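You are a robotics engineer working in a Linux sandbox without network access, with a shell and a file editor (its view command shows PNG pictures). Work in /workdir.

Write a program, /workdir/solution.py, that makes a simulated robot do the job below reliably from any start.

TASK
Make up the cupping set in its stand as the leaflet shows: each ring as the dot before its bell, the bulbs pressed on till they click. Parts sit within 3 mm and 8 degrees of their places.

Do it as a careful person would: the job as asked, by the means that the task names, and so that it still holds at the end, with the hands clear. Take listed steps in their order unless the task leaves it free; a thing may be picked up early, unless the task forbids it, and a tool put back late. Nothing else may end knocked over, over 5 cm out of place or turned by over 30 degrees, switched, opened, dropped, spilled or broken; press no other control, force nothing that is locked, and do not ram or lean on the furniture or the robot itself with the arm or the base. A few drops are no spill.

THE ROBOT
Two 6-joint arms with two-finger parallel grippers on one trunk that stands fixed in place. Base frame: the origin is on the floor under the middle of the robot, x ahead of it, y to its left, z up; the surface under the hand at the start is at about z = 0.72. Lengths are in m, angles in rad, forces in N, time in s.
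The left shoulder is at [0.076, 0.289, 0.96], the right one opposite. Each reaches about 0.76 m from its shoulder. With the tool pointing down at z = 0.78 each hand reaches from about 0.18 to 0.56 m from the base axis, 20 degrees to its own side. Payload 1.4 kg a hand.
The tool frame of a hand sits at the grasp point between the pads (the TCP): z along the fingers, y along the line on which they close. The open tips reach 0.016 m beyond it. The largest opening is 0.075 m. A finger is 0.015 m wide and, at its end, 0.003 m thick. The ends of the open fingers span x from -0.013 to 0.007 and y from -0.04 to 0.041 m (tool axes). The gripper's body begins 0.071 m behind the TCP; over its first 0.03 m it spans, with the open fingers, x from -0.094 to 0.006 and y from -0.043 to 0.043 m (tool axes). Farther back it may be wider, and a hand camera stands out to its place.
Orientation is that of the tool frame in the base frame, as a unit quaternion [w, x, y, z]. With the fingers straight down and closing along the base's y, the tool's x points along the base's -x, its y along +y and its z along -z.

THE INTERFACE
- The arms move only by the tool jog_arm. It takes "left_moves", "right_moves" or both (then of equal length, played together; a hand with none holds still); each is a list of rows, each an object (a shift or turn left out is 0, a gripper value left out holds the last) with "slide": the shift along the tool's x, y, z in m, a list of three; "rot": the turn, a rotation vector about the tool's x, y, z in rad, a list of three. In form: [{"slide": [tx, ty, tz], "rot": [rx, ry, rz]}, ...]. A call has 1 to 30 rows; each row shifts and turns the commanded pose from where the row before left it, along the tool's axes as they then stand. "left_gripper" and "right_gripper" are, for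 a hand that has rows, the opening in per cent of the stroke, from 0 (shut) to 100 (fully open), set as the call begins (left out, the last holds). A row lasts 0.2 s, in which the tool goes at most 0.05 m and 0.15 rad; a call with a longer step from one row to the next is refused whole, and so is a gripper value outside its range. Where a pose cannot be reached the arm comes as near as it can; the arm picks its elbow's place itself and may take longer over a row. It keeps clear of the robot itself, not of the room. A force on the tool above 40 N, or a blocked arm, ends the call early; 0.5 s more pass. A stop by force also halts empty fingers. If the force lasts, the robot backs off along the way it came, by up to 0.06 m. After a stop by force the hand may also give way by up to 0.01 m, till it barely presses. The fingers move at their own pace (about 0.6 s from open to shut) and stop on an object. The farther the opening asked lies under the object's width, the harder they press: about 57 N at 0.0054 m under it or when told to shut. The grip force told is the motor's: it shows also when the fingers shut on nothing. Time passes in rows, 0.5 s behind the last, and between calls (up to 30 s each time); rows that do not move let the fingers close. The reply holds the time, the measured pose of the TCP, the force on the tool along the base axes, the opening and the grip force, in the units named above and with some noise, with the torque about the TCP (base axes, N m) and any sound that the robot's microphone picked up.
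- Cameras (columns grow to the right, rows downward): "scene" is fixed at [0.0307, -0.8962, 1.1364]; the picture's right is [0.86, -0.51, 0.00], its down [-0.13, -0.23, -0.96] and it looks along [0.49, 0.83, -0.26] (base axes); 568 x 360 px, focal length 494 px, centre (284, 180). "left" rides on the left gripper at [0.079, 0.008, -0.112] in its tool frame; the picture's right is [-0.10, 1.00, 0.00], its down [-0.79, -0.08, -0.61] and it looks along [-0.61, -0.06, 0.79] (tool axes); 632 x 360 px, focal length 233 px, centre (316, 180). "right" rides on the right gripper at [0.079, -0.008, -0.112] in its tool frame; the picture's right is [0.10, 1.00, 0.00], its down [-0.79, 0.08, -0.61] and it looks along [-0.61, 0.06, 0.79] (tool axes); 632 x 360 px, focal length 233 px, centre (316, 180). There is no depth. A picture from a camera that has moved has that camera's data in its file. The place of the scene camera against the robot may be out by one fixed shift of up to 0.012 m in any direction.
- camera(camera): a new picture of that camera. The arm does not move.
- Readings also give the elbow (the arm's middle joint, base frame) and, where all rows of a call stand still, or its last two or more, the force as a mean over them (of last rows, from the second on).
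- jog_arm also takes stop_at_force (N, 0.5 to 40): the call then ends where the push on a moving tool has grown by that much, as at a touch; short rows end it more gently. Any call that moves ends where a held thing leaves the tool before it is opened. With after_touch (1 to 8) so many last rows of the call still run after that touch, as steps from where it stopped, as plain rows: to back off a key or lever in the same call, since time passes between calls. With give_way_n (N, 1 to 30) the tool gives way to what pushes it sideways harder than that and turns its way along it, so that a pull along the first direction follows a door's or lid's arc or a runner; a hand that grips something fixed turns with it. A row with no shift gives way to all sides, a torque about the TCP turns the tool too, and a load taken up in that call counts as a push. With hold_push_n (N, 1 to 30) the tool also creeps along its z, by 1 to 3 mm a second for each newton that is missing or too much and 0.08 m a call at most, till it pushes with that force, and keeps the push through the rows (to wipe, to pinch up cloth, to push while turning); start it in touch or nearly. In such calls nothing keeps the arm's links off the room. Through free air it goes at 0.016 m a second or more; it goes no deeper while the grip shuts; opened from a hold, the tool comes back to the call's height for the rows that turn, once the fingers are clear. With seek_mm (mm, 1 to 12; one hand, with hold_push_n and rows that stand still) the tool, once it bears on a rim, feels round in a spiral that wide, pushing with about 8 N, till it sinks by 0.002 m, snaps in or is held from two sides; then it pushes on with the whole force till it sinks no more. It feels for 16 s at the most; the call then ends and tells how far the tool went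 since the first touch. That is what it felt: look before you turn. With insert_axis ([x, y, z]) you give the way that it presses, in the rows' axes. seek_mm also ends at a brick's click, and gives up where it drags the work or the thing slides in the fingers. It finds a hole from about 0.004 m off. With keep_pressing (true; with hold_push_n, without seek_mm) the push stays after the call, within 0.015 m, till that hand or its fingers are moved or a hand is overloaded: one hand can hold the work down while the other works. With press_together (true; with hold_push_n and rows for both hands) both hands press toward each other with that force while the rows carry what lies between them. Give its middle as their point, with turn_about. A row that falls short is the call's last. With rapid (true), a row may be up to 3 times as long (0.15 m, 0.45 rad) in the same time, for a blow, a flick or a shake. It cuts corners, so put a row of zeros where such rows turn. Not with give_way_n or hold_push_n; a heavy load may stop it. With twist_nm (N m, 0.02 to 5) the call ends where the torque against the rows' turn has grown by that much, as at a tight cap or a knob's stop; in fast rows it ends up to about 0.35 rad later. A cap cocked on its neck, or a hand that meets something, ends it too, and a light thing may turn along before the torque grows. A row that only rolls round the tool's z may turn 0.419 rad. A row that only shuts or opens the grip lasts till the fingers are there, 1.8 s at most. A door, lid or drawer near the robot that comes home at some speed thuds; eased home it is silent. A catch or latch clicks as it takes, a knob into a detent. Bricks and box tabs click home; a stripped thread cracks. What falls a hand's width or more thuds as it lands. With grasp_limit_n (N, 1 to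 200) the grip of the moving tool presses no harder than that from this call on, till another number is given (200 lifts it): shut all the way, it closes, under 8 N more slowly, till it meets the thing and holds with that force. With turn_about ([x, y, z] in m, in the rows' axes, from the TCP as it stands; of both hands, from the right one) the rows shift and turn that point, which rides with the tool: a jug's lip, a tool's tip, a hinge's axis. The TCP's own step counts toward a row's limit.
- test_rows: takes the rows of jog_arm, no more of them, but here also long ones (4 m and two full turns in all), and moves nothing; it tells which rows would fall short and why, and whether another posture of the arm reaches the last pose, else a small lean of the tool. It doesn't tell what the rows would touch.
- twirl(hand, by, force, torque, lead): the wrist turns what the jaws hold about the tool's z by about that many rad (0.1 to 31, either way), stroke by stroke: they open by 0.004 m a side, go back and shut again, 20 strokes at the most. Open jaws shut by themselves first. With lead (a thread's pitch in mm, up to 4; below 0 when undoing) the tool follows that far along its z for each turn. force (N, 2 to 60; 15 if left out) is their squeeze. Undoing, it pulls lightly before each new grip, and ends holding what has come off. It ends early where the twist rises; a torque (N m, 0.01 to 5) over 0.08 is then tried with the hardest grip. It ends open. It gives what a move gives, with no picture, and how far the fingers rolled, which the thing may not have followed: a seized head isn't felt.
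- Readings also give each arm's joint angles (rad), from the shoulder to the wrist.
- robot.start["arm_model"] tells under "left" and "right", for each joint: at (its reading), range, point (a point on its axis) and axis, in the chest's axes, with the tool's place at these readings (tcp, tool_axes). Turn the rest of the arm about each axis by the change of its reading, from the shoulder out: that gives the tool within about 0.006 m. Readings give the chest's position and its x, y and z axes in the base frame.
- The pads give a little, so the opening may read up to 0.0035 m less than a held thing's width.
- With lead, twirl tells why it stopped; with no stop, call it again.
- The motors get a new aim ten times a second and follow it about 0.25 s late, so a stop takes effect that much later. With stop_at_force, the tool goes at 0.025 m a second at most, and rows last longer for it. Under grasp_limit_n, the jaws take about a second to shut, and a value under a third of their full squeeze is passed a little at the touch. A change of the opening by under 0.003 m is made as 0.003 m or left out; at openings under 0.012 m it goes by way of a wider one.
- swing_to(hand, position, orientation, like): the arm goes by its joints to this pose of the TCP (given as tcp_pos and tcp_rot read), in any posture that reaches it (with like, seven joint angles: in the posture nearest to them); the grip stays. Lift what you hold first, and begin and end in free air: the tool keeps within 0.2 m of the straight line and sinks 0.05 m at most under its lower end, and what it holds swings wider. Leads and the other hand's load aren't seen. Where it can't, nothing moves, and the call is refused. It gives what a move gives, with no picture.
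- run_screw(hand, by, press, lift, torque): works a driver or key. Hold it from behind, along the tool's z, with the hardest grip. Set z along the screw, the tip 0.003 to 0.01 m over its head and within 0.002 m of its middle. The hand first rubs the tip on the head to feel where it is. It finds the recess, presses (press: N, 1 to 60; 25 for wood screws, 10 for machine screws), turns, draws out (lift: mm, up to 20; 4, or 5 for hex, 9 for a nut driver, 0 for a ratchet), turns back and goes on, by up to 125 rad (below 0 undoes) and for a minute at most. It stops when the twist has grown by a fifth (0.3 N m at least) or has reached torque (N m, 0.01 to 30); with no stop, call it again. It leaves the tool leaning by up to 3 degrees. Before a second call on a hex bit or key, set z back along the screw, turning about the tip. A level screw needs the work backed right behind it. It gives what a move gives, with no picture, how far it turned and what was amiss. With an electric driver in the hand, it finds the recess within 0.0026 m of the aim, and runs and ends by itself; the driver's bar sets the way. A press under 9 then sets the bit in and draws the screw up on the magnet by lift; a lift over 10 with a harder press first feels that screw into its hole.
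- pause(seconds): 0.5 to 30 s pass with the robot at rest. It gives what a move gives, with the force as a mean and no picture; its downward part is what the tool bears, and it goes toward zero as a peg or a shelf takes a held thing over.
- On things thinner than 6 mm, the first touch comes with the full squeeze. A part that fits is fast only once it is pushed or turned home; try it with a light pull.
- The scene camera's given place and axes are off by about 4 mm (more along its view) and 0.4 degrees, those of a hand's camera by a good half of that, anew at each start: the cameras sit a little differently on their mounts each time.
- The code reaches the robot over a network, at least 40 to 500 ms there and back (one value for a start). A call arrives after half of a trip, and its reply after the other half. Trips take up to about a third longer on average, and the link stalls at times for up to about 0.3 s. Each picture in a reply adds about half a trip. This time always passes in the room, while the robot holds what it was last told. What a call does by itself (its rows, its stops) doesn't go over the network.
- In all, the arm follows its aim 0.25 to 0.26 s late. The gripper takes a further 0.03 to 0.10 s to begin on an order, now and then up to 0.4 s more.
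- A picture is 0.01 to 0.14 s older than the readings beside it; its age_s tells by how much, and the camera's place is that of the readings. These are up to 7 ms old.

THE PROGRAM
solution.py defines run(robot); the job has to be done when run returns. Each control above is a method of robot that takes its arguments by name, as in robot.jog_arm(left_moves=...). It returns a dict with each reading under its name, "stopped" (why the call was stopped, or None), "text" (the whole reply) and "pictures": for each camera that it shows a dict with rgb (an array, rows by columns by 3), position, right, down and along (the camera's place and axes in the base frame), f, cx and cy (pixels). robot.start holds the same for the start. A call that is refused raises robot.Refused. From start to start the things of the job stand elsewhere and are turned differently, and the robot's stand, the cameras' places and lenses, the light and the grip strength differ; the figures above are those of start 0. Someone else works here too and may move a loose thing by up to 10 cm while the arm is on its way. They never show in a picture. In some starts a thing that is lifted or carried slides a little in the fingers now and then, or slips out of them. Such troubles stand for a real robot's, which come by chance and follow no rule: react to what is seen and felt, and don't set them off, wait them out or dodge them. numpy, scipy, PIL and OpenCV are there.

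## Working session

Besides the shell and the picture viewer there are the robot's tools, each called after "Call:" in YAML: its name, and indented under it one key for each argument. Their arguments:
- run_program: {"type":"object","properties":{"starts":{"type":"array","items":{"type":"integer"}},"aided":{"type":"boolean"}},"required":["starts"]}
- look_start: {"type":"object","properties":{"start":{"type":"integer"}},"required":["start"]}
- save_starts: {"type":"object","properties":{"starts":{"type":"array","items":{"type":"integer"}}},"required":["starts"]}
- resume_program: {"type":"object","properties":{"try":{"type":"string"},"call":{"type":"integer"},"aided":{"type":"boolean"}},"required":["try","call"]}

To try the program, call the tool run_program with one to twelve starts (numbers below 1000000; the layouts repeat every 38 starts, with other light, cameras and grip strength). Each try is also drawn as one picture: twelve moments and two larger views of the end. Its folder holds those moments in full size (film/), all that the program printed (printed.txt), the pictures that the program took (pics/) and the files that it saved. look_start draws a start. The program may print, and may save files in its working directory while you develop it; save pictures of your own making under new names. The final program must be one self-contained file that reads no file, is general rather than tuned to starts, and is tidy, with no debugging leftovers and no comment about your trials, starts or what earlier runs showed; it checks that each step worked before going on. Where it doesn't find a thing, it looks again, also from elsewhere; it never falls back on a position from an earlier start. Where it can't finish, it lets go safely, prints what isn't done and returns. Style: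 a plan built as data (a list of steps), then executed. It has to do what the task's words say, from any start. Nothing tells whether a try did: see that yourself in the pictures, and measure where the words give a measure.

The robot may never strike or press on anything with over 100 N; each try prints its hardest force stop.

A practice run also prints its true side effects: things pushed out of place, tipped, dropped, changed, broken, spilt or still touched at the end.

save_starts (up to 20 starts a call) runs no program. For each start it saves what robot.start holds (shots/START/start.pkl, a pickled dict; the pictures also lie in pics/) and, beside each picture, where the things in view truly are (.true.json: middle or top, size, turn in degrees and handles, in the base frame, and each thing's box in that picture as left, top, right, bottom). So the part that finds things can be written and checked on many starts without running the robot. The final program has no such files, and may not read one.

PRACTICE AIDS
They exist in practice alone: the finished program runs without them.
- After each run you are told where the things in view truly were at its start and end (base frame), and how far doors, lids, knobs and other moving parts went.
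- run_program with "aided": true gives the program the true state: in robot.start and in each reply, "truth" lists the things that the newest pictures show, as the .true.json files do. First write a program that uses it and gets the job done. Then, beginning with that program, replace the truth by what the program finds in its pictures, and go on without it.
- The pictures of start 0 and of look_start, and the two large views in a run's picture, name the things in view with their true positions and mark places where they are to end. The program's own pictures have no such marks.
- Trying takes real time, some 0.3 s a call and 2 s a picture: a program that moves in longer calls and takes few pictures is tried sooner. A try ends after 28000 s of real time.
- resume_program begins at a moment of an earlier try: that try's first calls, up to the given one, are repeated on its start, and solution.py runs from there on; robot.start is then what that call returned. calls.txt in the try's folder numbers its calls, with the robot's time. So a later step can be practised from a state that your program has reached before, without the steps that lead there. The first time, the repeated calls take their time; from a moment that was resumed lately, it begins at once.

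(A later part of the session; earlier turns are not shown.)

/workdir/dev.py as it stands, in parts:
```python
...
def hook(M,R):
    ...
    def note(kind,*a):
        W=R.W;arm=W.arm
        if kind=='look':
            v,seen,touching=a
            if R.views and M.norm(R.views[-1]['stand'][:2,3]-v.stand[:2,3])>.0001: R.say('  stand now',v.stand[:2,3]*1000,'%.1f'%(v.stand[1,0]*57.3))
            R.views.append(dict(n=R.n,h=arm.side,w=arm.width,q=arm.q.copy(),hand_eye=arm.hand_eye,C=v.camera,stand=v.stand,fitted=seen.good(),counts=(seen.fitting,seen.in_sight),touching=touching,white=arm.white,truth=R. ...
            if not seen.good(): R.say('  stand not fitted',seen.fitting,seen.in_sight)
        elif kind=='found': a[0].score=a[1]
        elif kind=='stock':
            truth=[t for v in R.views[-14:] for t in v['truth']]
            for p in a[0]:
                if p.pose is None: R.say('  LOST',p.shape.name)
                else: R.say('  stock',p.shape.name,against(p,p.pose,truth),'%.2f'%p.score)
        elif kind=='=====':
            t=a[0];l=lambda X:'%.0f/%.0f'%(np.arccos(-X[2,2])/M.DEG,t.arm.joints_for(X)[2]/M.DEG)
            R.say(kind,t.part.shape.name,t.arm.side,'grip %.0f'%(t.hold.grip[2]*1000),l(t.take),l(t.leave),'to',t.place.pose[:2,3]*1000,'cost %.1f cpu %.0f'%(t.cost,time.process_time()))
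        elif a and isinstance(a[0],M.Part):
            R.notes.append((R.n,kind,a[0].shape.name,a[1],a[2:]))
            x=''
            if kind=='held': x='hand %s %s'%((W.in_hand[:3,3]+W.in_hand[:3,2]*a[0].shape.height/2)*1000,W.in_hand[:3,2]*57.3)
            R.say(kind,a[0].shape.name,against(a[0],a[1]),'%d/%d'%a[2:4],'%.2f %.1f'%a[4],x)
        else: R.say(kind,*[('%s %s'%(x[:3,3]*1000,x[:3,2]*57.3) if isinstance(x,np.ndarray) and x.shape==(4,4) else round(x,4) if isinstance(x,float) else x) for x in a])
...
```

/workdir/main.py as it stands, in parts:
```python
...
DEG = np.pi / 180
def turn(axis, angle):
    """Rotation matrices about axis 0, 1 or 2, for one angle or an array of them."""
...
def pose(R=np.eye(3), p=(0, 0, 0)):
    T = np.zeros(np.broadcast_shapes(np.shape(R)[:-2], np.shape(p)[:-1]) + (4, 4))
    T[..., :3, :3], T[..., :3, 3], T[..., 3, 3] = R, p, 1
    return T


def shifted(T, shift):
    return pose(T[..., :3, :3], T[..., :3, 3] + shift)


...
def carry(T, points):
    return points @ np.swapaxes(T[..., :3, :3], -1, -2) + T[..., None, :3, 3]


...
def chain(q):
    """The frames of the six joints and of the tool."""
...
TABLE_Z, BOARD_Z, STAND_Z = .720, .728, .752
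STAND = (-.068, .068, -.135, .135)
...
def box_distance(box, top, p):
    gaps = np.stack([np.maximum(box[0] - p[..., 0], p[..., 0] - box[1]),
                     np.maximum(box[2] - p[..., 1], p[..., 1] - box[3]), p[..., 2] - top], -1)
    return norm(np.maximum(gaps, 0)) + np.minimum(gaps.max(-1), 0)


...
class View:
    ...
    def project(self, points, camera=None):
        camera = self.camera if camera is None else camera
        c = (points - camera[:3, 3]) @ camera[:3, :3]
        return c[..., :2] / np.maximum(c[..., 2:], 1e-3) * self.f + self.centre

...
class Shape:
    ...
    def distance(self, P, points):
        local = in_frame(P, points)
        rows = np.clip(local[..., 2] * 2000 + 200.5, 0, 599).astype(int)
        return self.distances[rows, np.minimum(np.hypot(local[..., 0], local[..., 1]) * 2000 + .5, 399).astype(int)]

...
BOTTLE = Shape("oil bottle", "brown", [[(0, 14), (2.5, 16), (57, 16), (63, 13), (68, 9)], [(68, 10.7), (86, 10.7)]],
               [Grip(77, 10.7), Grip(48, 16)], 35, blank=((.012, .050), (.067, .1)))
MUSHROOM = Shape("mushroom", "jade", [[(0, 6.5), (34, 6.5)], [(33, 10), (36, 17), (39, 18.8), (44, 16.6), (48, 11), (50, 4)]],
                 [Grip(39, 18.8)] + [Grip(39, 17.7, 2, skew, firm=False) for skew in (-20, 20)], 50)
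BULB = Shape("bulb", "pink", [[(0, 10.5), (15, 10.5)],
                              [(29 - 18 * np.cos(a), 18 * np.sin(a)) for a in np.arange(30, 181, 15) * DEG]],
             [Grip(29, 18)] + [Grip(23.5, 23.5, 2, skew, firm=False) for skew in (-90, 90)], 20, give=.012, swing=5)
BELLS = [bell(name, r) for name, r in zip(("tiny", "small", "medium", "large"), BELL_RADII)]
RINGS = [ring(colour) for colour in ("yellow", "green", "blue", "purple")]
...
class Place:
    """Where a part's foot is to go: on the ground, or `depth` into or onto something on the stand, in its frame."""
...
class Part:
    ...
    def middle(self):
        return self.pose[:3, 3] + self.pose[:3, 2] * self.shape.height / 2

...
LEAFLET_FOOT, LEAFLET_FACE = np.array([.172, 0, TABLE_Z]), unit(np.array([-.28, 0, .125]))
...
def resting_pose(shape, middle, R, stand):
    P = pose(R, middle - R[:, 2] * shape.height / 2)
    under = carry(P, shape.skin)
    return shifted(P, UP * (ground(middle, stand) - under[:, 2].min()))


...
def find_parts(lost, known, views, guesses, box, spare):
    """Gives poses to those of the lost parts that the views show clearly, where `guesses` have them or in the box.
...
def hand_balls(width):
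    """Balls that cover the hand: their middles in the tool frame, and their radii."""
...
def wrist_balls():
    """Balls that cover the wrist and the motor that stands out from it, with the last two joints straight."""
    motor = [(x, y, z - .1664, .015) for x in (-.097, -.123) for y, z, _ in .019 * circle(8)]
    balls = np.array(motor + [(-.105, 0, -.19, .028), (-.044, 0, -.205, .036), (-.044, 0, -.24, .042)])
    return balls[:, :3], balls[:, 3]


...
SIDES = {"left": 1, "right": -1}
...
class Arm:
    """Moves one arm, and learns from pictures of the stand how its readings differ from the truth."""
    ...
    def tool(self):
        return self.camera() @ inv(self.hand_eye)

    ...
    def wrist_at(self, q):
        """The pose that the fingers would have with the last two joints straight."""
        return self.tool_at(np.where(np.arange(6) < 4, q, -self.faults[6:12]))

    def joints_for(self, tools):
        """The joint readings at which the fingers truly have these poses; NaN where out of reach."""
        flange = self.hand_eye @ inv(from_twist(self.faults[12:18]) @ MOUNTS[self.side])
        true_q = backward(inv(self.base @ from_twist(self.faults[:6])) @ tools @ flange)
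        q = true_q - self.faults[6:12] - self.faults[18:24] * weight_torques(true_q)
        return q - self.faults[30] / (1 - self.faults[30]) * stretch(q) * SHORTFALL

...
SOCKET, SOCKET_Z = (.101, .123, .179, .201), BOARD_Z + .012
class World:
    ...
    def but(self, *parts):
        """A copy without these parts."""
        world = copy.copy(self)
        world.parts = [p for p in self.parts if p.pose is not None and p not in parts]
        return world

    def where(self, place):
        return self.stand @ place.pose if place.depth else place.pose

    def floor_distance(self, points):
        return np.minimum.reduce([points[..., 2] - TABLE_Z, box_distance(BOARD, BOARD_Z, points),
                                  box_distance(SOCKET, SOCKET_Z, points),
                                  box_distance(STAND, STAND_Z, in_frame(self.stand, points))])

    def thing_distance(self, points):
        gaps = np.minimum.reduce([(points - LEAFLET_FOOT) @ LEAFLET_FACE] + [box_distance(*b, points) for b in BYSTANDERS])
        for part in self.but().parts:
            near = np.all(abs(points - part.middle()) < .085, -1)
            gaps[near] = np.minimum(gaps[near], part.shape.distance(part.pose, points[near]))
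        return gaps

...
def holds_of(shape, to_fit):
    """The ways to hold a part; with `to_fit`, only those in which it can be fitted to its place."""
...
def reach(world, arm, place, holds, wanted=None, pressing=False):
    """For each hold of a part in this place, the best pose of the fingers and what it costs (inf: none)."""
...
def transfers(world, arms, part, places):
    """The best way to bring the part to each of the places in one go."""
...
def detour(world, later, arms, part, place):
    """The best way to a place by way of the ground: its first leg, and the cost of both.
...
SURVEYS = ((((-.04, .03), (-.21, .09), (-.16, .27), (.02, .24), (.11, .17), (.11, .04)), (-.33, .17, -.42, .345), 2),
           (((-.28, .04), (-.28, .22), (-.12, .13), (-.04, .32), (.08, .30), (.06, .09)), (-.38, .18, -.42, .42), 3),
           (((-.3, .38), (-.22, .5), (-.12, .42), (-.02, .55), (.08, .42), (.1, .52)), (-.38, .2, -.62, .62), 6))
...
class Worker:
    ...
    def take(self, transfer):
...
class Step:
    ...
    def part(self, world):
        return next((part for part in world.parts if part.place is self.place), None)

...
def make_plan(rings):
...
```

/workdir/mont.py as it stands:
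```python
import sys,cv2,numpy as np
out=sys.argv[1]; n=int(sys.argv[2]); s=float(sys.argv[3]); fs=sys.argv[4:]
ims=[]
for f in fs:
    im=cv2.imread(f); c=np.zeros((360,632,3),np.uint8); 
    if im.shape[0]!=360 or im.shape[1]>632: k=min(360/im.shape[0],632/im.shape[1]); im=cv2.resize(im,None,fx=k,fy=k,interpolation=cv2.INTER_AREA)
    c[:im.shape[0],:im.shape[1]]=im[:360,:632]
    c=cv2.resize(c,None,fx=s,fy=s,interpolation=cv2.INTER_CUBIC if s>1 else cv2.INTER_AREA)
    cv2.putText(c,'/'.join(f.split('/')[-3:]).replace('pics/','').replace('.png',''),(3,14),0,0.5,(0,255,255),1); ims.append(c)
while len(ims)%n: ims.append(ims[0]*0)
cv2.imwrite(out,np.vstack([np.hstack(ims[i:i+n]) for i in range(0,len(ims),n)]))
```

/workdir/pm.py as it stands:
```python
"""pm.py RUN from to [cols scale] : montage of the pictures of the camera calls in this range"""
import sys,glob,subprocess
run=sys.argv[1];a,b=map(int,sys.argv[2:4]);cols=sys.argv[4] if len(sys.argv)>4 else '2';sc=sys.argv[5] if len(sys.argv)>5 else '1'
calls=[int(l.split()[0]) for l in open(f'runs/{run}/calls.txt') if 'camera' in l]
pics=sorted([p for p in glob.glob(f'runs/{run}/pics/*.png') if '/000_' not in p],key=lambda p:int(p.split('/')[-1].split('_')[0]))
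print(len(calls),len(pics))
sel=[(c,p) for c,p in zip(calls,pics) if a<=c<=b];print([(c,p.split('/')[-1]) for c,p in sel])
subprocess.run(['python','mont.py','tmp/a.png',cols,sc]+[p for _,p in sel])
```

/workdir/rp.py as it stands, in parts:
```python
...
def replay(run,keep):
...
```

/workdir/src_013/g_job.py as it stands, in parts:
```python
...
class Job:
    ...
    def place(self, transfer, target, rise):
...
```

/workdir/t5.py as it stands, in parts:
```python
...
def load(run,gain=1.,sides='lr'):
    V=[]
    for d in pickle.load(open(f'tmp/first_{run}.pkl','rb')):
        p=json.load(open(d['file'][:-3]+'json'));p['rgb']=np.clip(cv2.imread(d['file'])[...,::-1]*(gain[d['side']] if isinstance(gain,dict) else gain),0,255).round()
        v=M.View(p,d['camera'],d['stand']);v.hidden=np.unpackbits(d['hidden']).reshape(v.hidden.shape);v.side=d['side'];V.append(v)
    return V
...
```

View /workdir/runs/033_start128/film.png

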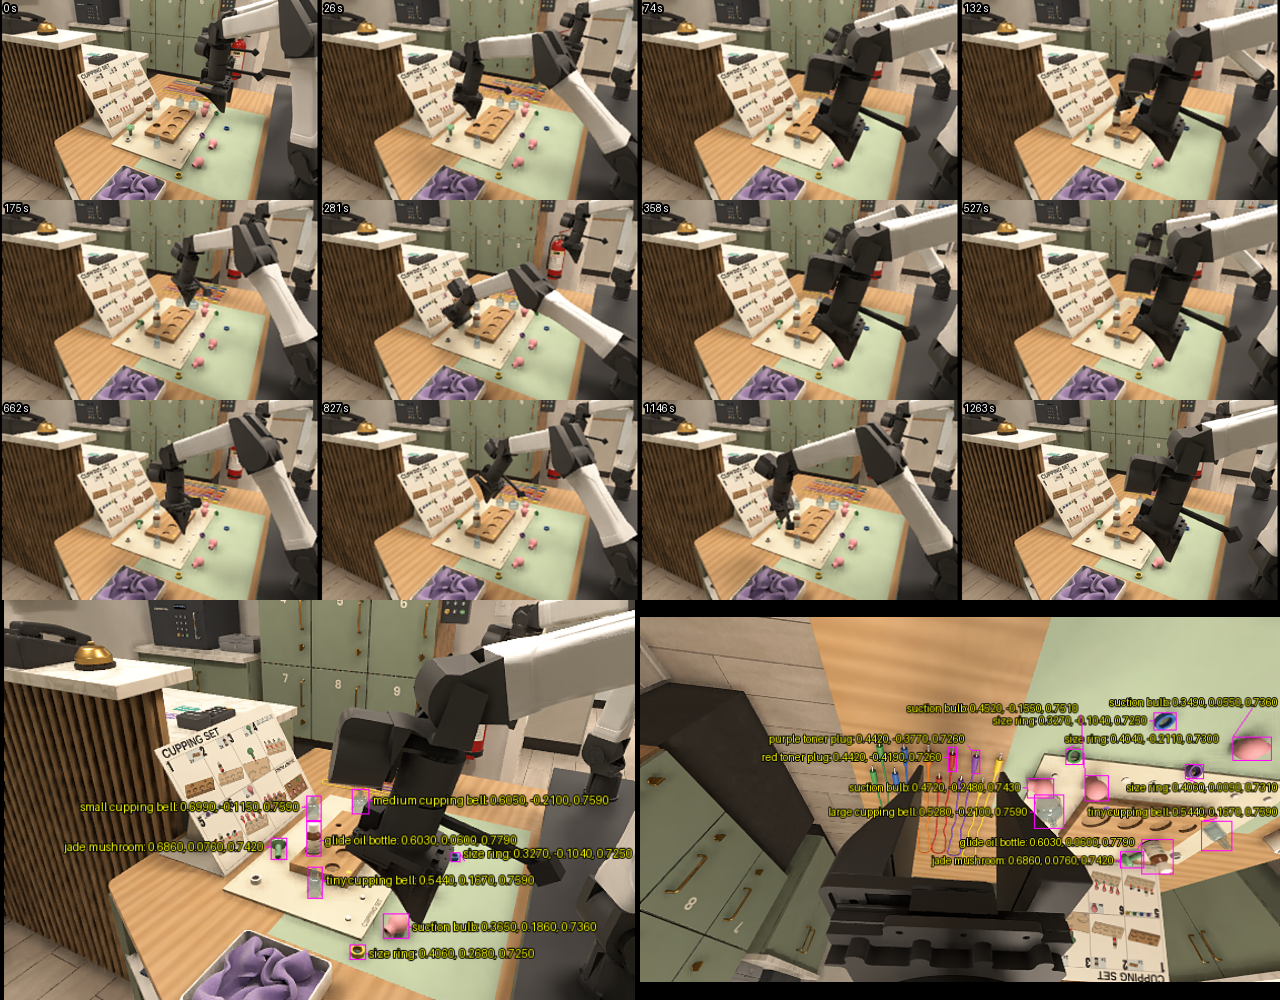

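```bash
cd /workdir && python pm.py 033_start128 98 126 3 0.8; cat rp.py; cat p1.py
```

```text
174 174
[(98, '120_right.png'), (101, '124_left.png'), (104, '127_left.png'), (107, '131_left.png'), (122, '147_left.png'), (124, '149_left.png'), (126, '151_left.png')]
"""replays the pictures of an unaided run through the calibration: replay(run, last_call) -> worker, [(call, view, side, tool)]"""
import sys,glob,json,pickle,numpy as np,cv2,main as M
np.set_printoptions(precision=1,suppress=True,linewidth=170)
class Fake:
    class Refused(Exception): pass
    start=pickle.load(open('/workdir/shots/0/start.pkl','rb'))
    def camera(s,camera): return {'pictures':{camera:s.pic},'text':''}
def pictures(run):
    calls=[int(l.split()[0]) for l in open(f'runs/{run}/calls.txt') if 'camera' in l]
    return list(zip(calls,sorted([p for p in glob.glob(f'runs/{run}/pics/*.png') if '/000_' not in p],key=lambda p:int(p.split('/')[-1].split('_')[0]))))
def replay(run,keep):
    R=Fake();W=M.Worker(R);out=[];fingers={'left':[],'right':[]}
    for c,f in pictures(run):
        if not keep(c): continue
        p=json.load(open(f[:-3]+'json'));p['rgb']=cv2.imread(f)[...,::-1].copy();R.pic=p
        side='left' if 'left' in f.split('/')[-1] else 'right';arm=W.arm=W.arms[side=='right']
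        C=M.pose(M.Rotation.from_matrix(np.array([p[k] for k in('right','down','along')]).T).as_matrix(),p['position'])
        T=M.inv(arm.home)@C@M.inv(M.MOUNTS[side]);arm.refine(M.backward(T),T)
        def dark(w):
            v=M.View(p,arm.hand_eye,np.eye(4))
            for piece in M.hand_outline(w)[1:]: v.paint(v.hidden,piece,0)
            return p['rgb'].max(2)[v.hidden>0].mean()
        arm.width=min(np.r_[np.arange(0,.075,.003),.075],key=dark)
        try: v=W.look()
        except M.Setback as e: print(c,e);continue
        if v is None: continue
        if arm.width>.07 and len(fingers[side])<3:
            fingers[side].append((v,.075))
            if len(fingers[side])==3: arm.hand_eye=M.fit_fingers(fingers[side],M.MOUNTS[side])
        v.white=arm.white;v.call=c;v.side=side;v.tool=arm.tool();v.q=arm.q;v.width=arm.width
        out.append(v)
    return W,out
from sim import *
import sys
class Wk:
    move='move';press='press'
def trial(s,verbose=False):
    w,arms,S=setup(s);out=[];t0=time.time();W=Wk();W.world,W.arms,W.arm=w,arms,arms[0]
    for p,r in zip([p for p in w.parts if p.shape.bore],RINGS): p.shape=r
    plan=make_plan(RINGS)
    for it in range(28):
        left=[x for x in plan if not x.done(w)]
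        if not left: break
        try: action,t=next_move(W,left)
        except Setback as e:
            out.append('!'+str(e))
            for x in [x for x in left if x.stage==left[0].stage][:1]:
                p=next((p for p in w.parts if p.shape is x.shape and not p.place),None) or x.part(w)
                if p is None: plan.remove(x);continue
                p.place=x.place;p.pose=w.where(x.place);p.clicked=x.action=='press'
            continue
        l=lambda X:np.arccos(-X[2,2])/DEG
        out.append('%s%s:%s%d,%d(%.1f)'%('P' if action=='press' else '' if t.place.depth else '>',t.part.shape.name[:3],t.arm.side[0],l(t.take),l(t.leave),t.cost))
        t.part.pose=w.where(t.place);W.arm=t.arm;t.part.clicked=action=='press'
        if t.place.depth: t.part.place=t.place
    print(s,len(w.parts),'%.0fs'%(time.time()-t0),' '.join(o for o in out if verbose or o[0] in '>!' or float(o.split('(')[1][:-1])>2.9),flush=True)
if __name__=='__main__':
    for s in sys.argv[1:]: trial(int(s.rstrip('v')),s[-1]=='v')
```

View /workdir/tmp/a.png

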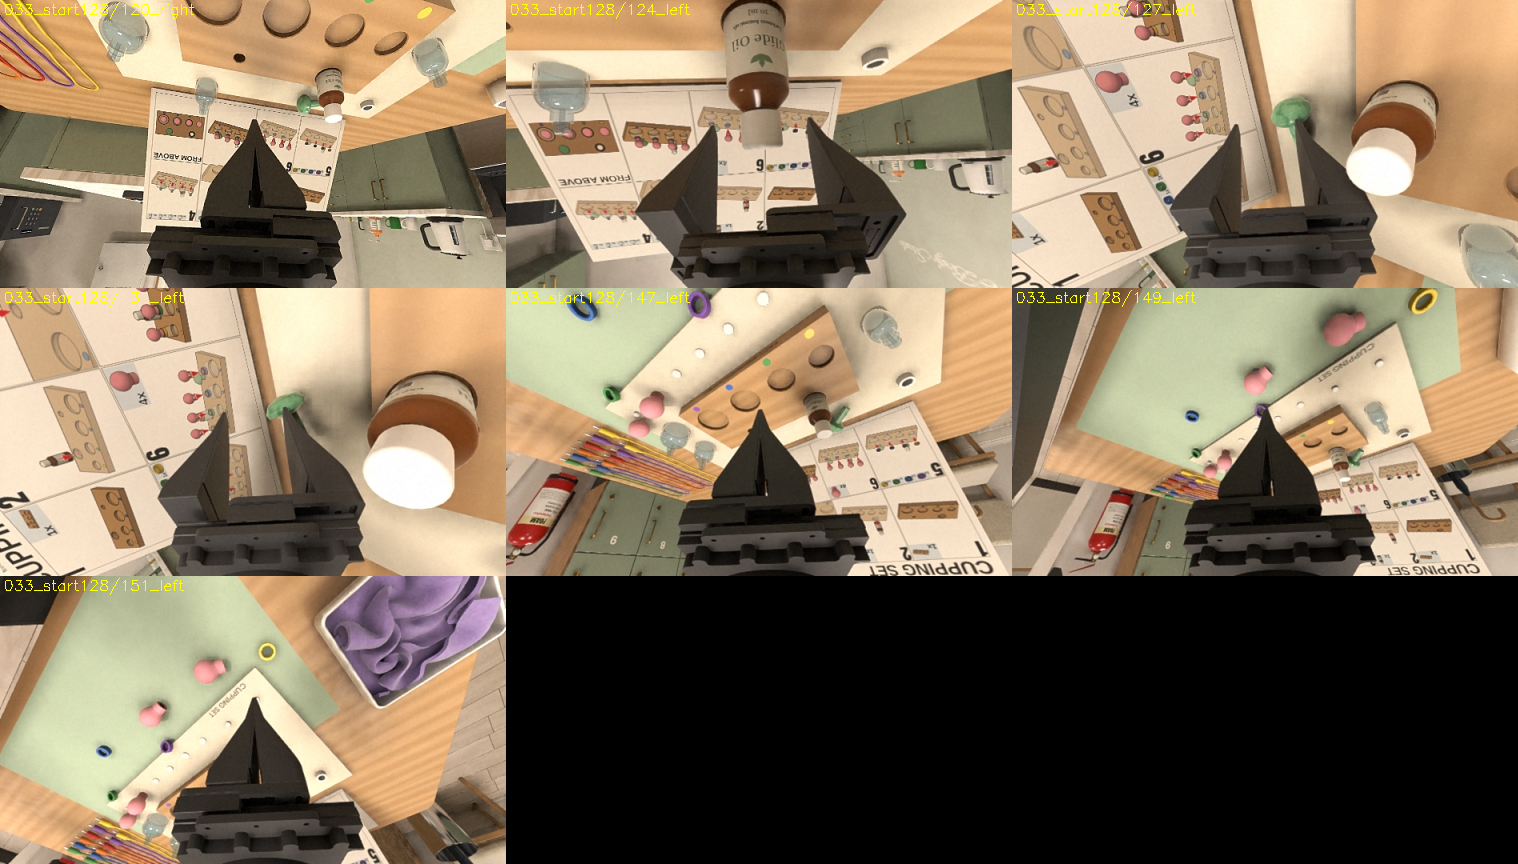

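```bash
cd /workdir && python pm.py 033_start128 30 78 4 0.62
```

```text
174 174
[(30, '040_right.png'), (32, '043_right.png'), (35, '046_right.png'), (38, '050_right.png'), (42, '054_right.png'), (44, '056_right.png'), (46, '059_right.png'), (49, '062_right.png'), (56, '070_right.png'), (58, '073_right.png'), (60, '075_right.png'), (62, '077_right.png'), (66, '082_right.png'), (70, '087_left.png'), (74, '092_left.png'), (76, '094_left.png'), (78, '096_left.png')]
```

View /workdir/tmp/a.png

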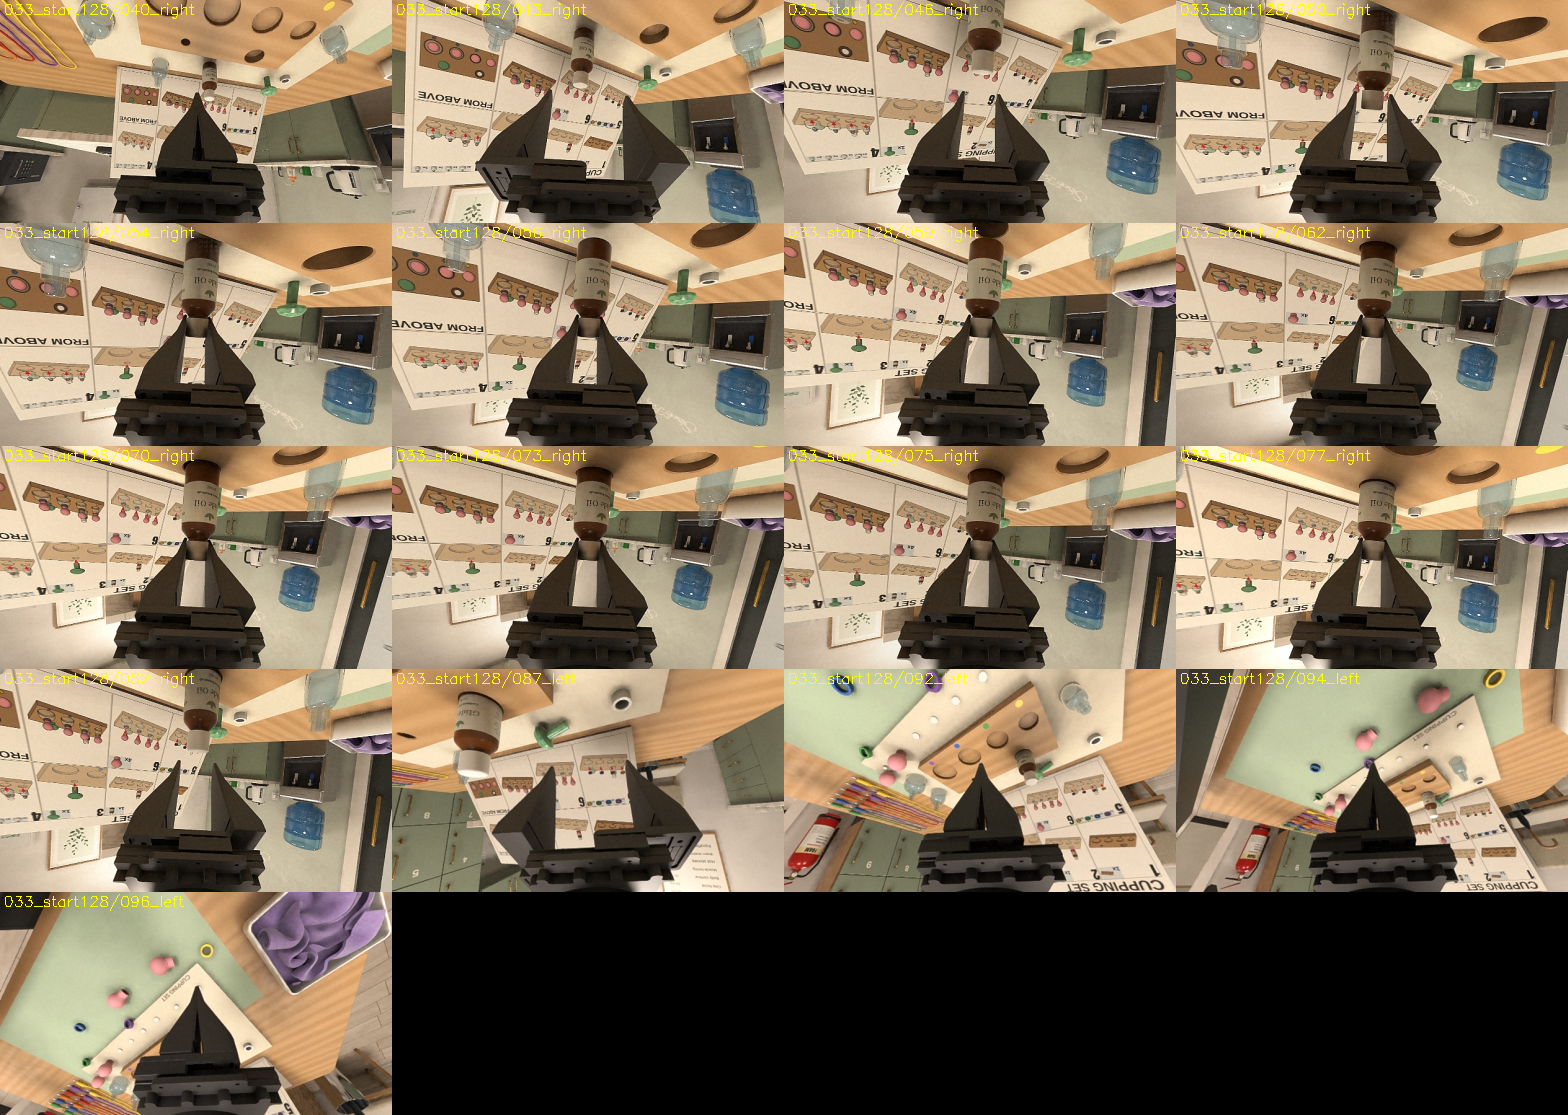

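```bash
cd /workdir && cat > y5.py <<'E'
from rp import *
from main import *
W,V=replay('033_start128',lambda c:c<=150)
pickle.dump((W.arms[0].__dict__|{'robot':None},W.arms[1].__dict__|{'robot':None}),open('tmp/arms128.pkl','wb'))
w=W.world
l=lambda t,X:'%.0f/%.0f'%(np.arccos(-X[2,2])/DEG,t.arm.joints_for(X)[2]/DEG)
def show(t): return (t.part.shape.name,t.arm.side,'grip %.0f skew %.0f'%(t.hold.grip[2]*1000,np.arcsin(t.hold.tool[2,1])/DEG),l(t,t.take),l(t,t.leave),t.place.pose[:2,3]*1000,round(t.cost,1))
plan=make_plan(RINGS);states=[]
for a,b in((74,98),(122,148)):
    views=[v for v in V if a<=v.call<=b]
    for p in w.parts: p.pose=None
    w.parts[0].place=plan[0].place;w.parts[0].pose=w.where(plan[0].place)
    find_parts(w.parts[1:],w.parts[:1],views,[],SURVEYS[0][1],2)
    m=w.parts[1];print('mushroom',m.middle()*1000,m.pose[:3,2]*10,'stand',w.stand[:2,3]*1000)
    states.append([(p.shape.name,p.pose) for p in w.parts])
    print('direct',show(transfers(w,W.arms,m,[plan[1].place])[0]))
    f,c=detour(w,w,W.arms,m,plan[1].place);print('detour',f and show(f),c)
    if f and a==74:
        for v in V:
            if 99<v.call<110: print(v.call,'tool',v.tool[:3,3]*1000,'goal',f.take[:3,3]*1000,'q',v.q/DEG,'mush px',v.project(m.middle()))
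    w2=w.but(w.parts[0]);f,c=detour(w2,w,W.arms,m,plan[1].place);print('detour without bottle',f and show(f),c)
pickle.dump(states,open('tmp/states128.pkl','wb'))
E
python y5.py; cat sim.py
```

```text
mushroom [124.2  88.6 743.1] [ 1.4 -9.7  2.2] stand [-0.8  0.3]
direct ('mushroom', 'left', 'grip 39 skew 0', '173/nan', '105/nan', array([ 44., -60.]), np.float64(inf))
detour ('mushroom', 'left', 'grip 39 skew -20', '40/-45', '34/-34', array([-216.6,  -44.1]), np.float64(12.0)) 14.509802120858955
101 tool [ 80.3  72.3 811.1] goal [118.8  78.4 755.8] q [-27.3  69.8 -47.3 -60.9  28.2  28.5] mush px [323.8  94.4]
104 tool [119.1  75.4 794.5] goal [118.8  78.4 755.8] q [-16.4  75.7 -51.3 -59.1  -0.8  97.6] mush px [354.2 156.9]
107 tool [131.4  70.7 793.3] goal [118.8  78.4 755.8] q [-15.7  78.9 -54.2 -64.4  -4.6  94.3] mush px [374.9 167.2]
detour without bottle ('mushroom', 'left', 'grip 39 skew -20', '40/-45', '34/-34', array([-216.6,  -44.1]), np.float64(12.0)) 14.509802120858955
mushroom [128.1  85.2 741.9] [ 4.8 -8.3  2.9] stand [-0.8  0.3]
direct ('mushroom', 'left', 'grip 39 skew 0', '178/nan', '105/nan', array([ 44., -60.]), np.float64(inf))
detour None inf
detour without bottle None inf
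# offline stand-ins for planning tests
from main import *
def bend(a,b): return Rotation.from_rotvec(unit(np.cross(a,b))*angle_between(a,b)).as_matrix()
import json,pickle,time
np.set_printoptions(precision=3,suppress=True,linewidth=170)
def part_pose(t,shape,S):
    yaw,tilt=t['yaw']*DEG,t['tilt']*DEG
    a=np.array([np.sin(tilt)*np.cos(yaw+YAWOFF),np.sin(tilt)*np.sin(yaw+YAWOFF),np.cos(tilt)])
    return pose(bend(UP,a) if tilt else np.eye(3),np.array(t['centre'])-S-a*shape.height/2)
YAWOFF=np.pi
def layout(s):
    T={}
    for c in ['scene','left','right']:
        for t in json.load(open(f'shots/{s}/pics/000_{c}.true.json'))['things']:
            if 'centre' in t and 'yaw' in t: T[(t['name'],tuple(t['centre']))]=t
    return list(T.values())
def shape_of(n):
    if 'bell' in n: return [b for b in BELLS if b.name.split()[0]==n.split()[0]][0]
    return {'size ring':RINGS[0],'suction bulb':BULB,'glide oil bottle':BOTTLE,'jade mushroom':MUSHROOM}.get(n)
def stand_of(T):
    for t in T:
        if t['name']=='cupping stand': return np.array(t['centre'])*[1,1,0]
        if t['name']=='parts board': return np.array(t['centre'])*[1,1,0]-[.005,0,0]
STANDS={2:(56,4),3:(56,4),4:(56,-11),5:(56,9),9:(51,-11),10:(51,-1),13:(56,-6),14:(56,-1),16:(56,-11),17:(51,-1),20:(56,4),21:(51,-6),24:(56,9),26:(56,-11),28:(51,-1),29:(51,-1),31:(56,4),32:(56,-1),33:(56,-6),34:(56,-6),37:(56,4)}
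def stand_at(s): return np.r_[STANDS[s%38],0]/100 if s%38 in STANDS else stand_of(layout(s%38))
def setup(s):
    T=layout(s);S=stand_at(s);w=World([])
    w.parts=[Part(shape_of(t['name']),part_pose(t,shape_of(t['name']),S)) for t in T if shape_of(t['name'])]
    class R: start=pickle.load(open(f'shots/{s}/start.pkl','rb'))
    arms=[Arm(R,h) for h in SIDES]
    for a in arms: a.base=shifted(a.home,-S)
    return w,arms,S
```

```bash
cd /workdir && cat > y6.py <<'E'
from rp import *
from main import *
W,V=replay('033_start128',lambda c:c<=110)
SH={s.name:s for s in [BOTTLE,MUSHROOM,BULB]+BELLS+RINGS}
w=W.world;w.parts=[Part(SH[n],P) for n,P in pickle.load(open('tmp/states128.pkl','rb'))[0]]
arm=W.arms[0];m=w.parts[1];plan=make_plan(RINGS)
f,c=detour(w,w,W.arms,m,plan[1].place)
def rep(tag,T,q):
    for name,TT,(pts,r) in (('hand',T,hand_balls(.047)),('wrist',arm.wrist_at(q),wrist_balls())):
        P=carry(TT,pts)
        for what,d in (('floor',w.floor_distance(P)),('leaf',(P-LEAFLET_FOOT)@LEAFLET_FACE),('bottle',BOTTLE.distance(w.parts[0].pose,P))):
            k=np.argmin(d-r);print(tag,name,what,'%.1f'%((d-r)[k]*1000),pts[k]*1000,P[k]*1000)
    print(tag,'axes',T[:3,:3].T.ravel()*10,'joints',[ (arm.base@F)[:3,3]*1000 for F in chain(q)][2:5])
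rep('goal',f.take,arm.joints_for(f.take))
for v in V[-2:]: rep(v.call,v.tool,v.q)
E
python y6.py; sed -n 95,155p src/a_geom.py; ls runs/033_start128/film
```

```text
goal hand floor -0.4 [ 0.5 26.1 15.5] [107.6  76.4 727.6]
goal hand leaf 38.2 [ -4.8 -23.5  15.5] [147.2  76.6 758. ]
goal hand bottle 6.0 [ -1.2  45.5 -52. ] [ 53.3  97.7 766.9]
goal wrist floor 120.9 [ -44.    0. -205.] [  6.1 172.6 904.5]
goal wrist leaf 127.6 [-123.     7.3 -148.8] [101.3 154.4 911.4]
goal wrist bottle 86.2 [ -97.   -17.6 -159.1] [ 69.2 137.4 902.7]
goal axes [-2.4 -9.6  1.4 -7.7  1.  -6.3  5.9 -2.6 -7.7] joints [array([-238.5,  234. , 1015.3]), array([-11. , 165.9, 930.4]), array([ 32.3, 152.9, 872. ])]
104 hand floor 36.0 [ 2.8 26.5 -3. ] [ 95.6  76.3 781.5]
104 hand leaf 53.1 [ -4.8 -23.5  15.5] [147.6  74.2 795.5]
104 hand bottle 7.5 [ -1.2  45.5 -52. ] [ 53.7  92.8 809. ]
104 wrist floor 165.8 [ -44.    0. -205.] [ 10.2 163.6 951.9]
104 wrist leaf 141.1 [-123.     7.3 -148.8] [105.4 144.  953.8]
104 wrist bottle 104.7 [-105.    0. -190.] [ 65.9 147.6 976.1]
104 axes [-2.2 -9.7  1.1 -8.   1.1 -5.9  5.6 -2.1 -8. ] joints [array([-241.8,  231.1, 1025.1]), array([ -5.3, 156.7, 978.7]), array([ 34.9, 144.1, 918. ])]
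107 hand floor 36.7 [ 0.5 26.1 15.5] [121.5  69.5 764.7]
107 hand leaf 42.6 [ -4.8 -23.5  15.5] [159.6  67.4 796.7]
107 hand bottle 10.5 [ -1.2  51.3 -62. ] [ 56.2  96.8 805.3]
107 wrist floor 152.9 [ -44.    0. -205.] [ 17.2 169.1 938. ]
107 wrist leaf 132.7 [-123.     7.3 -148.8] [112.1 150.8 948.2]
107 wrist bottle 109.5 [-105.    0. -190.] [ 70.8 154.3 967.1]
107 axes [-2.9 -9.5  1.2 -7.4  1.4 -6.6  6.1 -2.8 -7.4] joints [array([-237.7,  233.6, 1010.8]), array([ -0.5, 162.4, 962.9]), array([ 44.8, 148.8, 906.1])]
# on the first joint's axis at the height of the shoulder.

JOINT_AXES = (2, 1, 1, 1, 0, 2)
LINKS = np.array([(0, 0, 0), (.02, 0, 0), (0, 0, .264), (.245, 0, .06), (0, 0, -.0739), (0, 0, 0)])
FLANGE = pose(DOWN, (-.044, 0, -.1664))
LOW = np.array([-2.5, -1.535, -1.535, -3.106, -1.53, -2.059])
HIGH = np.array([2.5, 2.059, 1.483, -.035, 1.53, 2.059])
STIFFNESS = np.array([80, 75, 80, 12, 12, 12])  # N m per rad
MASSES = ((1.3, (0, 0, .13)), (1.0, (.12, 0, .05)), (.45, (0, 0, -.04)), (.4, (0, 0, 0)), (.7, (0, 0, -.06)))


def chain(q):
    """The frames of the six joints and of the tool."""
    frames, T = [], np.eye(4)
    for j, axis in enumerate(JOINT_AXES):
        T = T @ pose(turn(axis, q[..., j]), LINKS[j])
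        frames.append(T)
    return frames + [T @ FLANGE]


def forward(q):
    return chain(q)[-1]


def jacobian(q):
    """The tool's shift and turn per joint angle, in the chain's base axes."""
    frames = chain(q)
    axes = np.array([F[:3, a] for F, a in zip(frames, JOINT_AXES)])
    levers = frames[-1][:3, 3] - np.array([F[:3, 3] for F in frames[:6]])
    return np.hstack([np.cross(axes, levers), axes]).T


def backward(T):
    """Joint angles with the elbow up for tool poses; NaN where out of reach."""
    R = T[..., :3, :3]
    wrist = T[..., :3, 3] - .044 * R[..., 0] - .1664 * R[..., 2]
    swing = np.arctan2(wrist[..., 1], wrist[..., 0])
    Q = turn(2, -swing) @ R @ DOWN
    pitch = np.arctan2(Q[..., 0, 2], Q[..., 2, 2])
    x = norm(wrist[..., :2]) + .0739 * np.sin(pitch) - .02
    z = wrist[..., 2] + .0739 * np.cos(pitch)
    upper, fore = .264, np.hypot(.245, .06)
    c = (x * x + z * z - upper ** 2 - fore ** 2) / (2 * upper * fore)
    elbow = np.where(abs(c) < 1, np.arccos(np.clip(c, -1, 1)), np.nan)
    shoulder = np.arctan2(x, z) - np.arctan2(fore * np.sin(elbow), upper + fore * c)
    elbow = elbow - np.arctan2(.245, .06)
    return np.stack([swing, shoulder, elbow, pitch - shoulder - elbow,
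                     -np.arcsin(np.clip(Q[..., 1, 2], -1, 1)), np.arctan2(Q[..., 1, 0], Q[..., 1, 1])], -1)


def weight_torques(q):
    frames = chain(q)
    torques = np.zeros(q.shape)
    for k, (mass, centre) in enumerate(MASSES, 1):
        at = frames[k][..., :3, :3] @ np.array(centre, float) + frames[k][..., :3, 3]
        for j in range(1, k + 1):
            moment = np.cross(at - frames[j][..., :3, 3], -9.81 * mass * UP)
            torques[..., j] += np.sum(moment * frames[j][..., :3, JOINT_AXES[j]], -1)
    return torques


00_0s.png
01_26s.png
02_74s.png
03_132s.png
04_175s.png
05_281s.png
06_358s.png
07_527s.png
08_662s.png
09_827s.png
10_1146s.png
11_1263s.png
```

```bash
cd /workdir && cat > y7.py <<'E'
# coverage: take costs of a part lying anywhere behind / beside the stand
from sim import *
import sys,main
start=pickle.load(open('shots/0/start.pkl','rb'))
class R: pass
R.start=start
SH={s.name.split()[0]:s for s in [BOTTLE,MUSHROOM,BULB]+BELLS+RINGS}
TILT={'mushroom':75,'oil':90,'bulb':75,'tiny':95,'small':100,'medium':105,'large':110}
def one(a):
    name,seed,extra=a;rng=np.random.default_rng(seed);sh=SH[name]
    sh=copy.copy(sh);sh.grips=sh.grips+eval(extra)
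    S=np.array([rng.choice([.51,.56]),rng.choice([-.11,-.06,-.01,.04,.09]),0]);arms=[Arm(R,h) for h in SIDES]
    for a in arms: a.base=shifted(a.home,-S)
    plan=make_plan(RINGS);stage=min(s.stage for s in plan if s.shape is SH[name])
    w=World([Part(s.shape,s.place.pose,s.place) for s in plan if s.stage<stage])
    while True:
        p=np.array([rng.uniform(.085,.15),rng.uniform(-.23,.23),0]);P=resting_pose(sh,p,turn(2,rng.uniform(0,6.3))@turn(1,TILT[name]*DEG),np.eye(4));pts=carry(P,sh.skin)
        if box_distance(STAND,STAND_Z,pts).min()>0 and w.thing_distance(pts).min()>0 and box_distance(SOCKET,SOCKET_Z,pts).min()>0: break
    holds=holds_of(sh,False)
    return min((reach(w,a,Place(P),holds)[1]+[h.cost for h in holds]).min() for a in arms),S[0]
if __name__=='__main__':
    from multiprocessing import Pool
    for arg in sys.argv[1:]:
        name,_,extra=arg.partition(':');t=time.time()
        r=np.array(Pool(2).map(one,[(name,k,extra or '[]') for k in range(100)]))
        print(arg,*['x=%.2f: n %d <5 %d, <8 %d, finite %d;'%(x,len(c),(c<5).sum(),(c<8).sum(),np.isfinite(c).sum()) for x in(.51,.56) for c in [r[r[:,1]==x,0]]],'%.0fs'%(time.time()-t),flush=True)
E
python y7.py mushroom 'mushroom:[Grip(25,25,2,s,False) for s in (-90,90)]' 'mushroom:[Grip(24,6.5,2,0,False)]' 'mushroom:[Grip(25,25,2,s,False) for s in (-90,90)]+[Grip(24,6.5,2,0,False)]' oil tiny small medium large bulb
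```

```text
mushroom x=0.51: n 39 <5 38, <8 39, finite 39; x=0.56: n 61 <5 34, <8 41, finite 42; 14s
mushroom:[Grip(25,25,2,s,False) for s in (-90,90)] x=0.51: n 39 <5 38, <8 39, finite 39; x=0.56: n 61 <5 34, <8 41, finite 43; 15s
mushroom:[Grip(24,6.5,2,0,False)] x=0.51: n 39 <5 39, <8 39, finite 39; x=0.56: n 61 <5 39, <8 42, finite 44; 15s
mushroom:[Grip(25,25,2,s,False) for s in (-90,90)]+[Grip(24,6.5,2,0,False)] x=0.51: n 39 <5 39, <8 39, finite 39; x=0.56: n 61 <5 39, <8 42, finite 44; 16s
oil x=0.51: n 39 <5 35, <8 35, finite 35; x=0.56: n 61 <5 41, <8 44, finite 45; 6s
tiny x=0.51: n 39 <5 33, <8 34, finite 34; x=0.56: n 61 <5 27, <8 31, finite 34; 6s
small x=0.51: n 39 <5 31, <8 32, finite 33; x=0.56: n 61 <5 35, <8 37, finite 41; 5s
medium x=0.51: n 39 <5 31, <8 32, finite 33; x=0.56: n 61 <5 39, <8 41, finite 43; 5s
large x=0.51: n 39 <5 28, <8 30, finite 32; x=0.56: n 61 <5 41, <8 43, finite 43; 5s
bulb x=0.51: n 39 <5 34, <8 36, finite 38; x=0.56: n 61 <5 24, <8 32, finite 35; 7s
```

```bash
cd /workdir && python y7.py 'mushroom:[Grip(25,25.6,2,s,False) for s in (-75,75)]' 'mushroom:[Grip(25,25.6,2,s,False) for s in (-75,75)]+[Grip(24,6.5,2,0,False)]' ; python pm.py 033_start125 640 668 4 0.62
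```

```text
mushroom:[Grip(25,25.6,2,s,False) for s in (-75,75)] x=0.51: n 39 <5 38, <8 39, finite 39; x=0.56: n 61 <5 39, <8 43, finite 45; 20s
mushroom:[Grip(25,25.6,2,s,False) for s in (-75,75)]+[Grip(24,6.5,2,0,False)] x=0.51: n 39 <5 39, <8 39, finite 39; x=0.56: n 61 <5 40, <8 44, finite 46; 21s
330 330
[(644, '693_left.png'), (646, '695_left.png'), (650, '699_left.png'), (657, '706_left.png'), (659, '708_left.png'), (663, '712_left.png'), (667, '716_left.png')]
```

View /workdir/tmp/a.png

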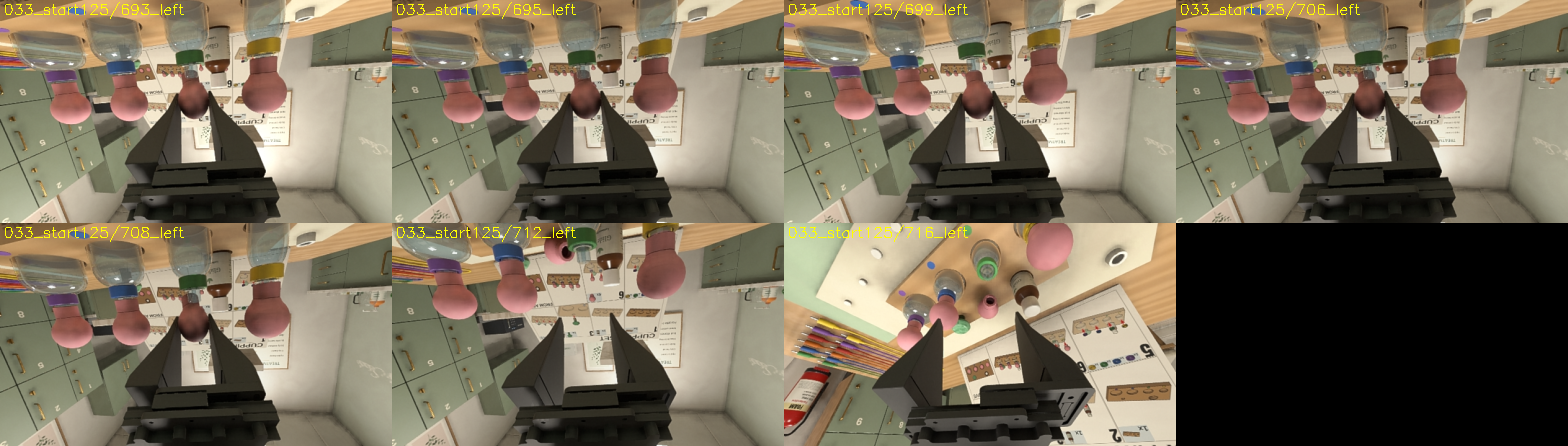

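```bash
cd /workdir && cat z2.py; python z2.py 033_start125 575 660 7
```

```text
"""z2.py RUN from to : zoomed crops at the fingers"""
import sys,glob
from PIL import Image, ImageDraw
run=sys.argv[1];a,b=map(int,sys.argv[2:4]); cols=int(sys.argv[4]) if len(sys.argv)>4 else 6
calls=[int(l.split()[0]) for l in open(f'runs/{run}/calls.txt') if 'camera' in l]
pics=sorted([p for p in glob.glob(f'runs/{run}/pics/*.png') if '/000_' not in p],key=lambda p:int(p.split('/')[-1].split('_')[0]))
sel=[(c,p) for c,p in zip(calls,pics) if a<=c<=b]
W=Image.new('RGB',(220*cols,320*((len(sel)+cols-1)//cols)))
for k,(c,p) in enumerate(sel):
    t=Image.open(p).convert('RGB').crop((262,45,372,205)).resize((220,320),Image.LANCZOS)
    ImageDraw.Draw(t).text((4,4),str(c),fill=(255,0,0)); W.paste(t,(220*(k%cols),320*(k//cols)))
W.save('tmp/a.png'); print(len(sel))
27
```

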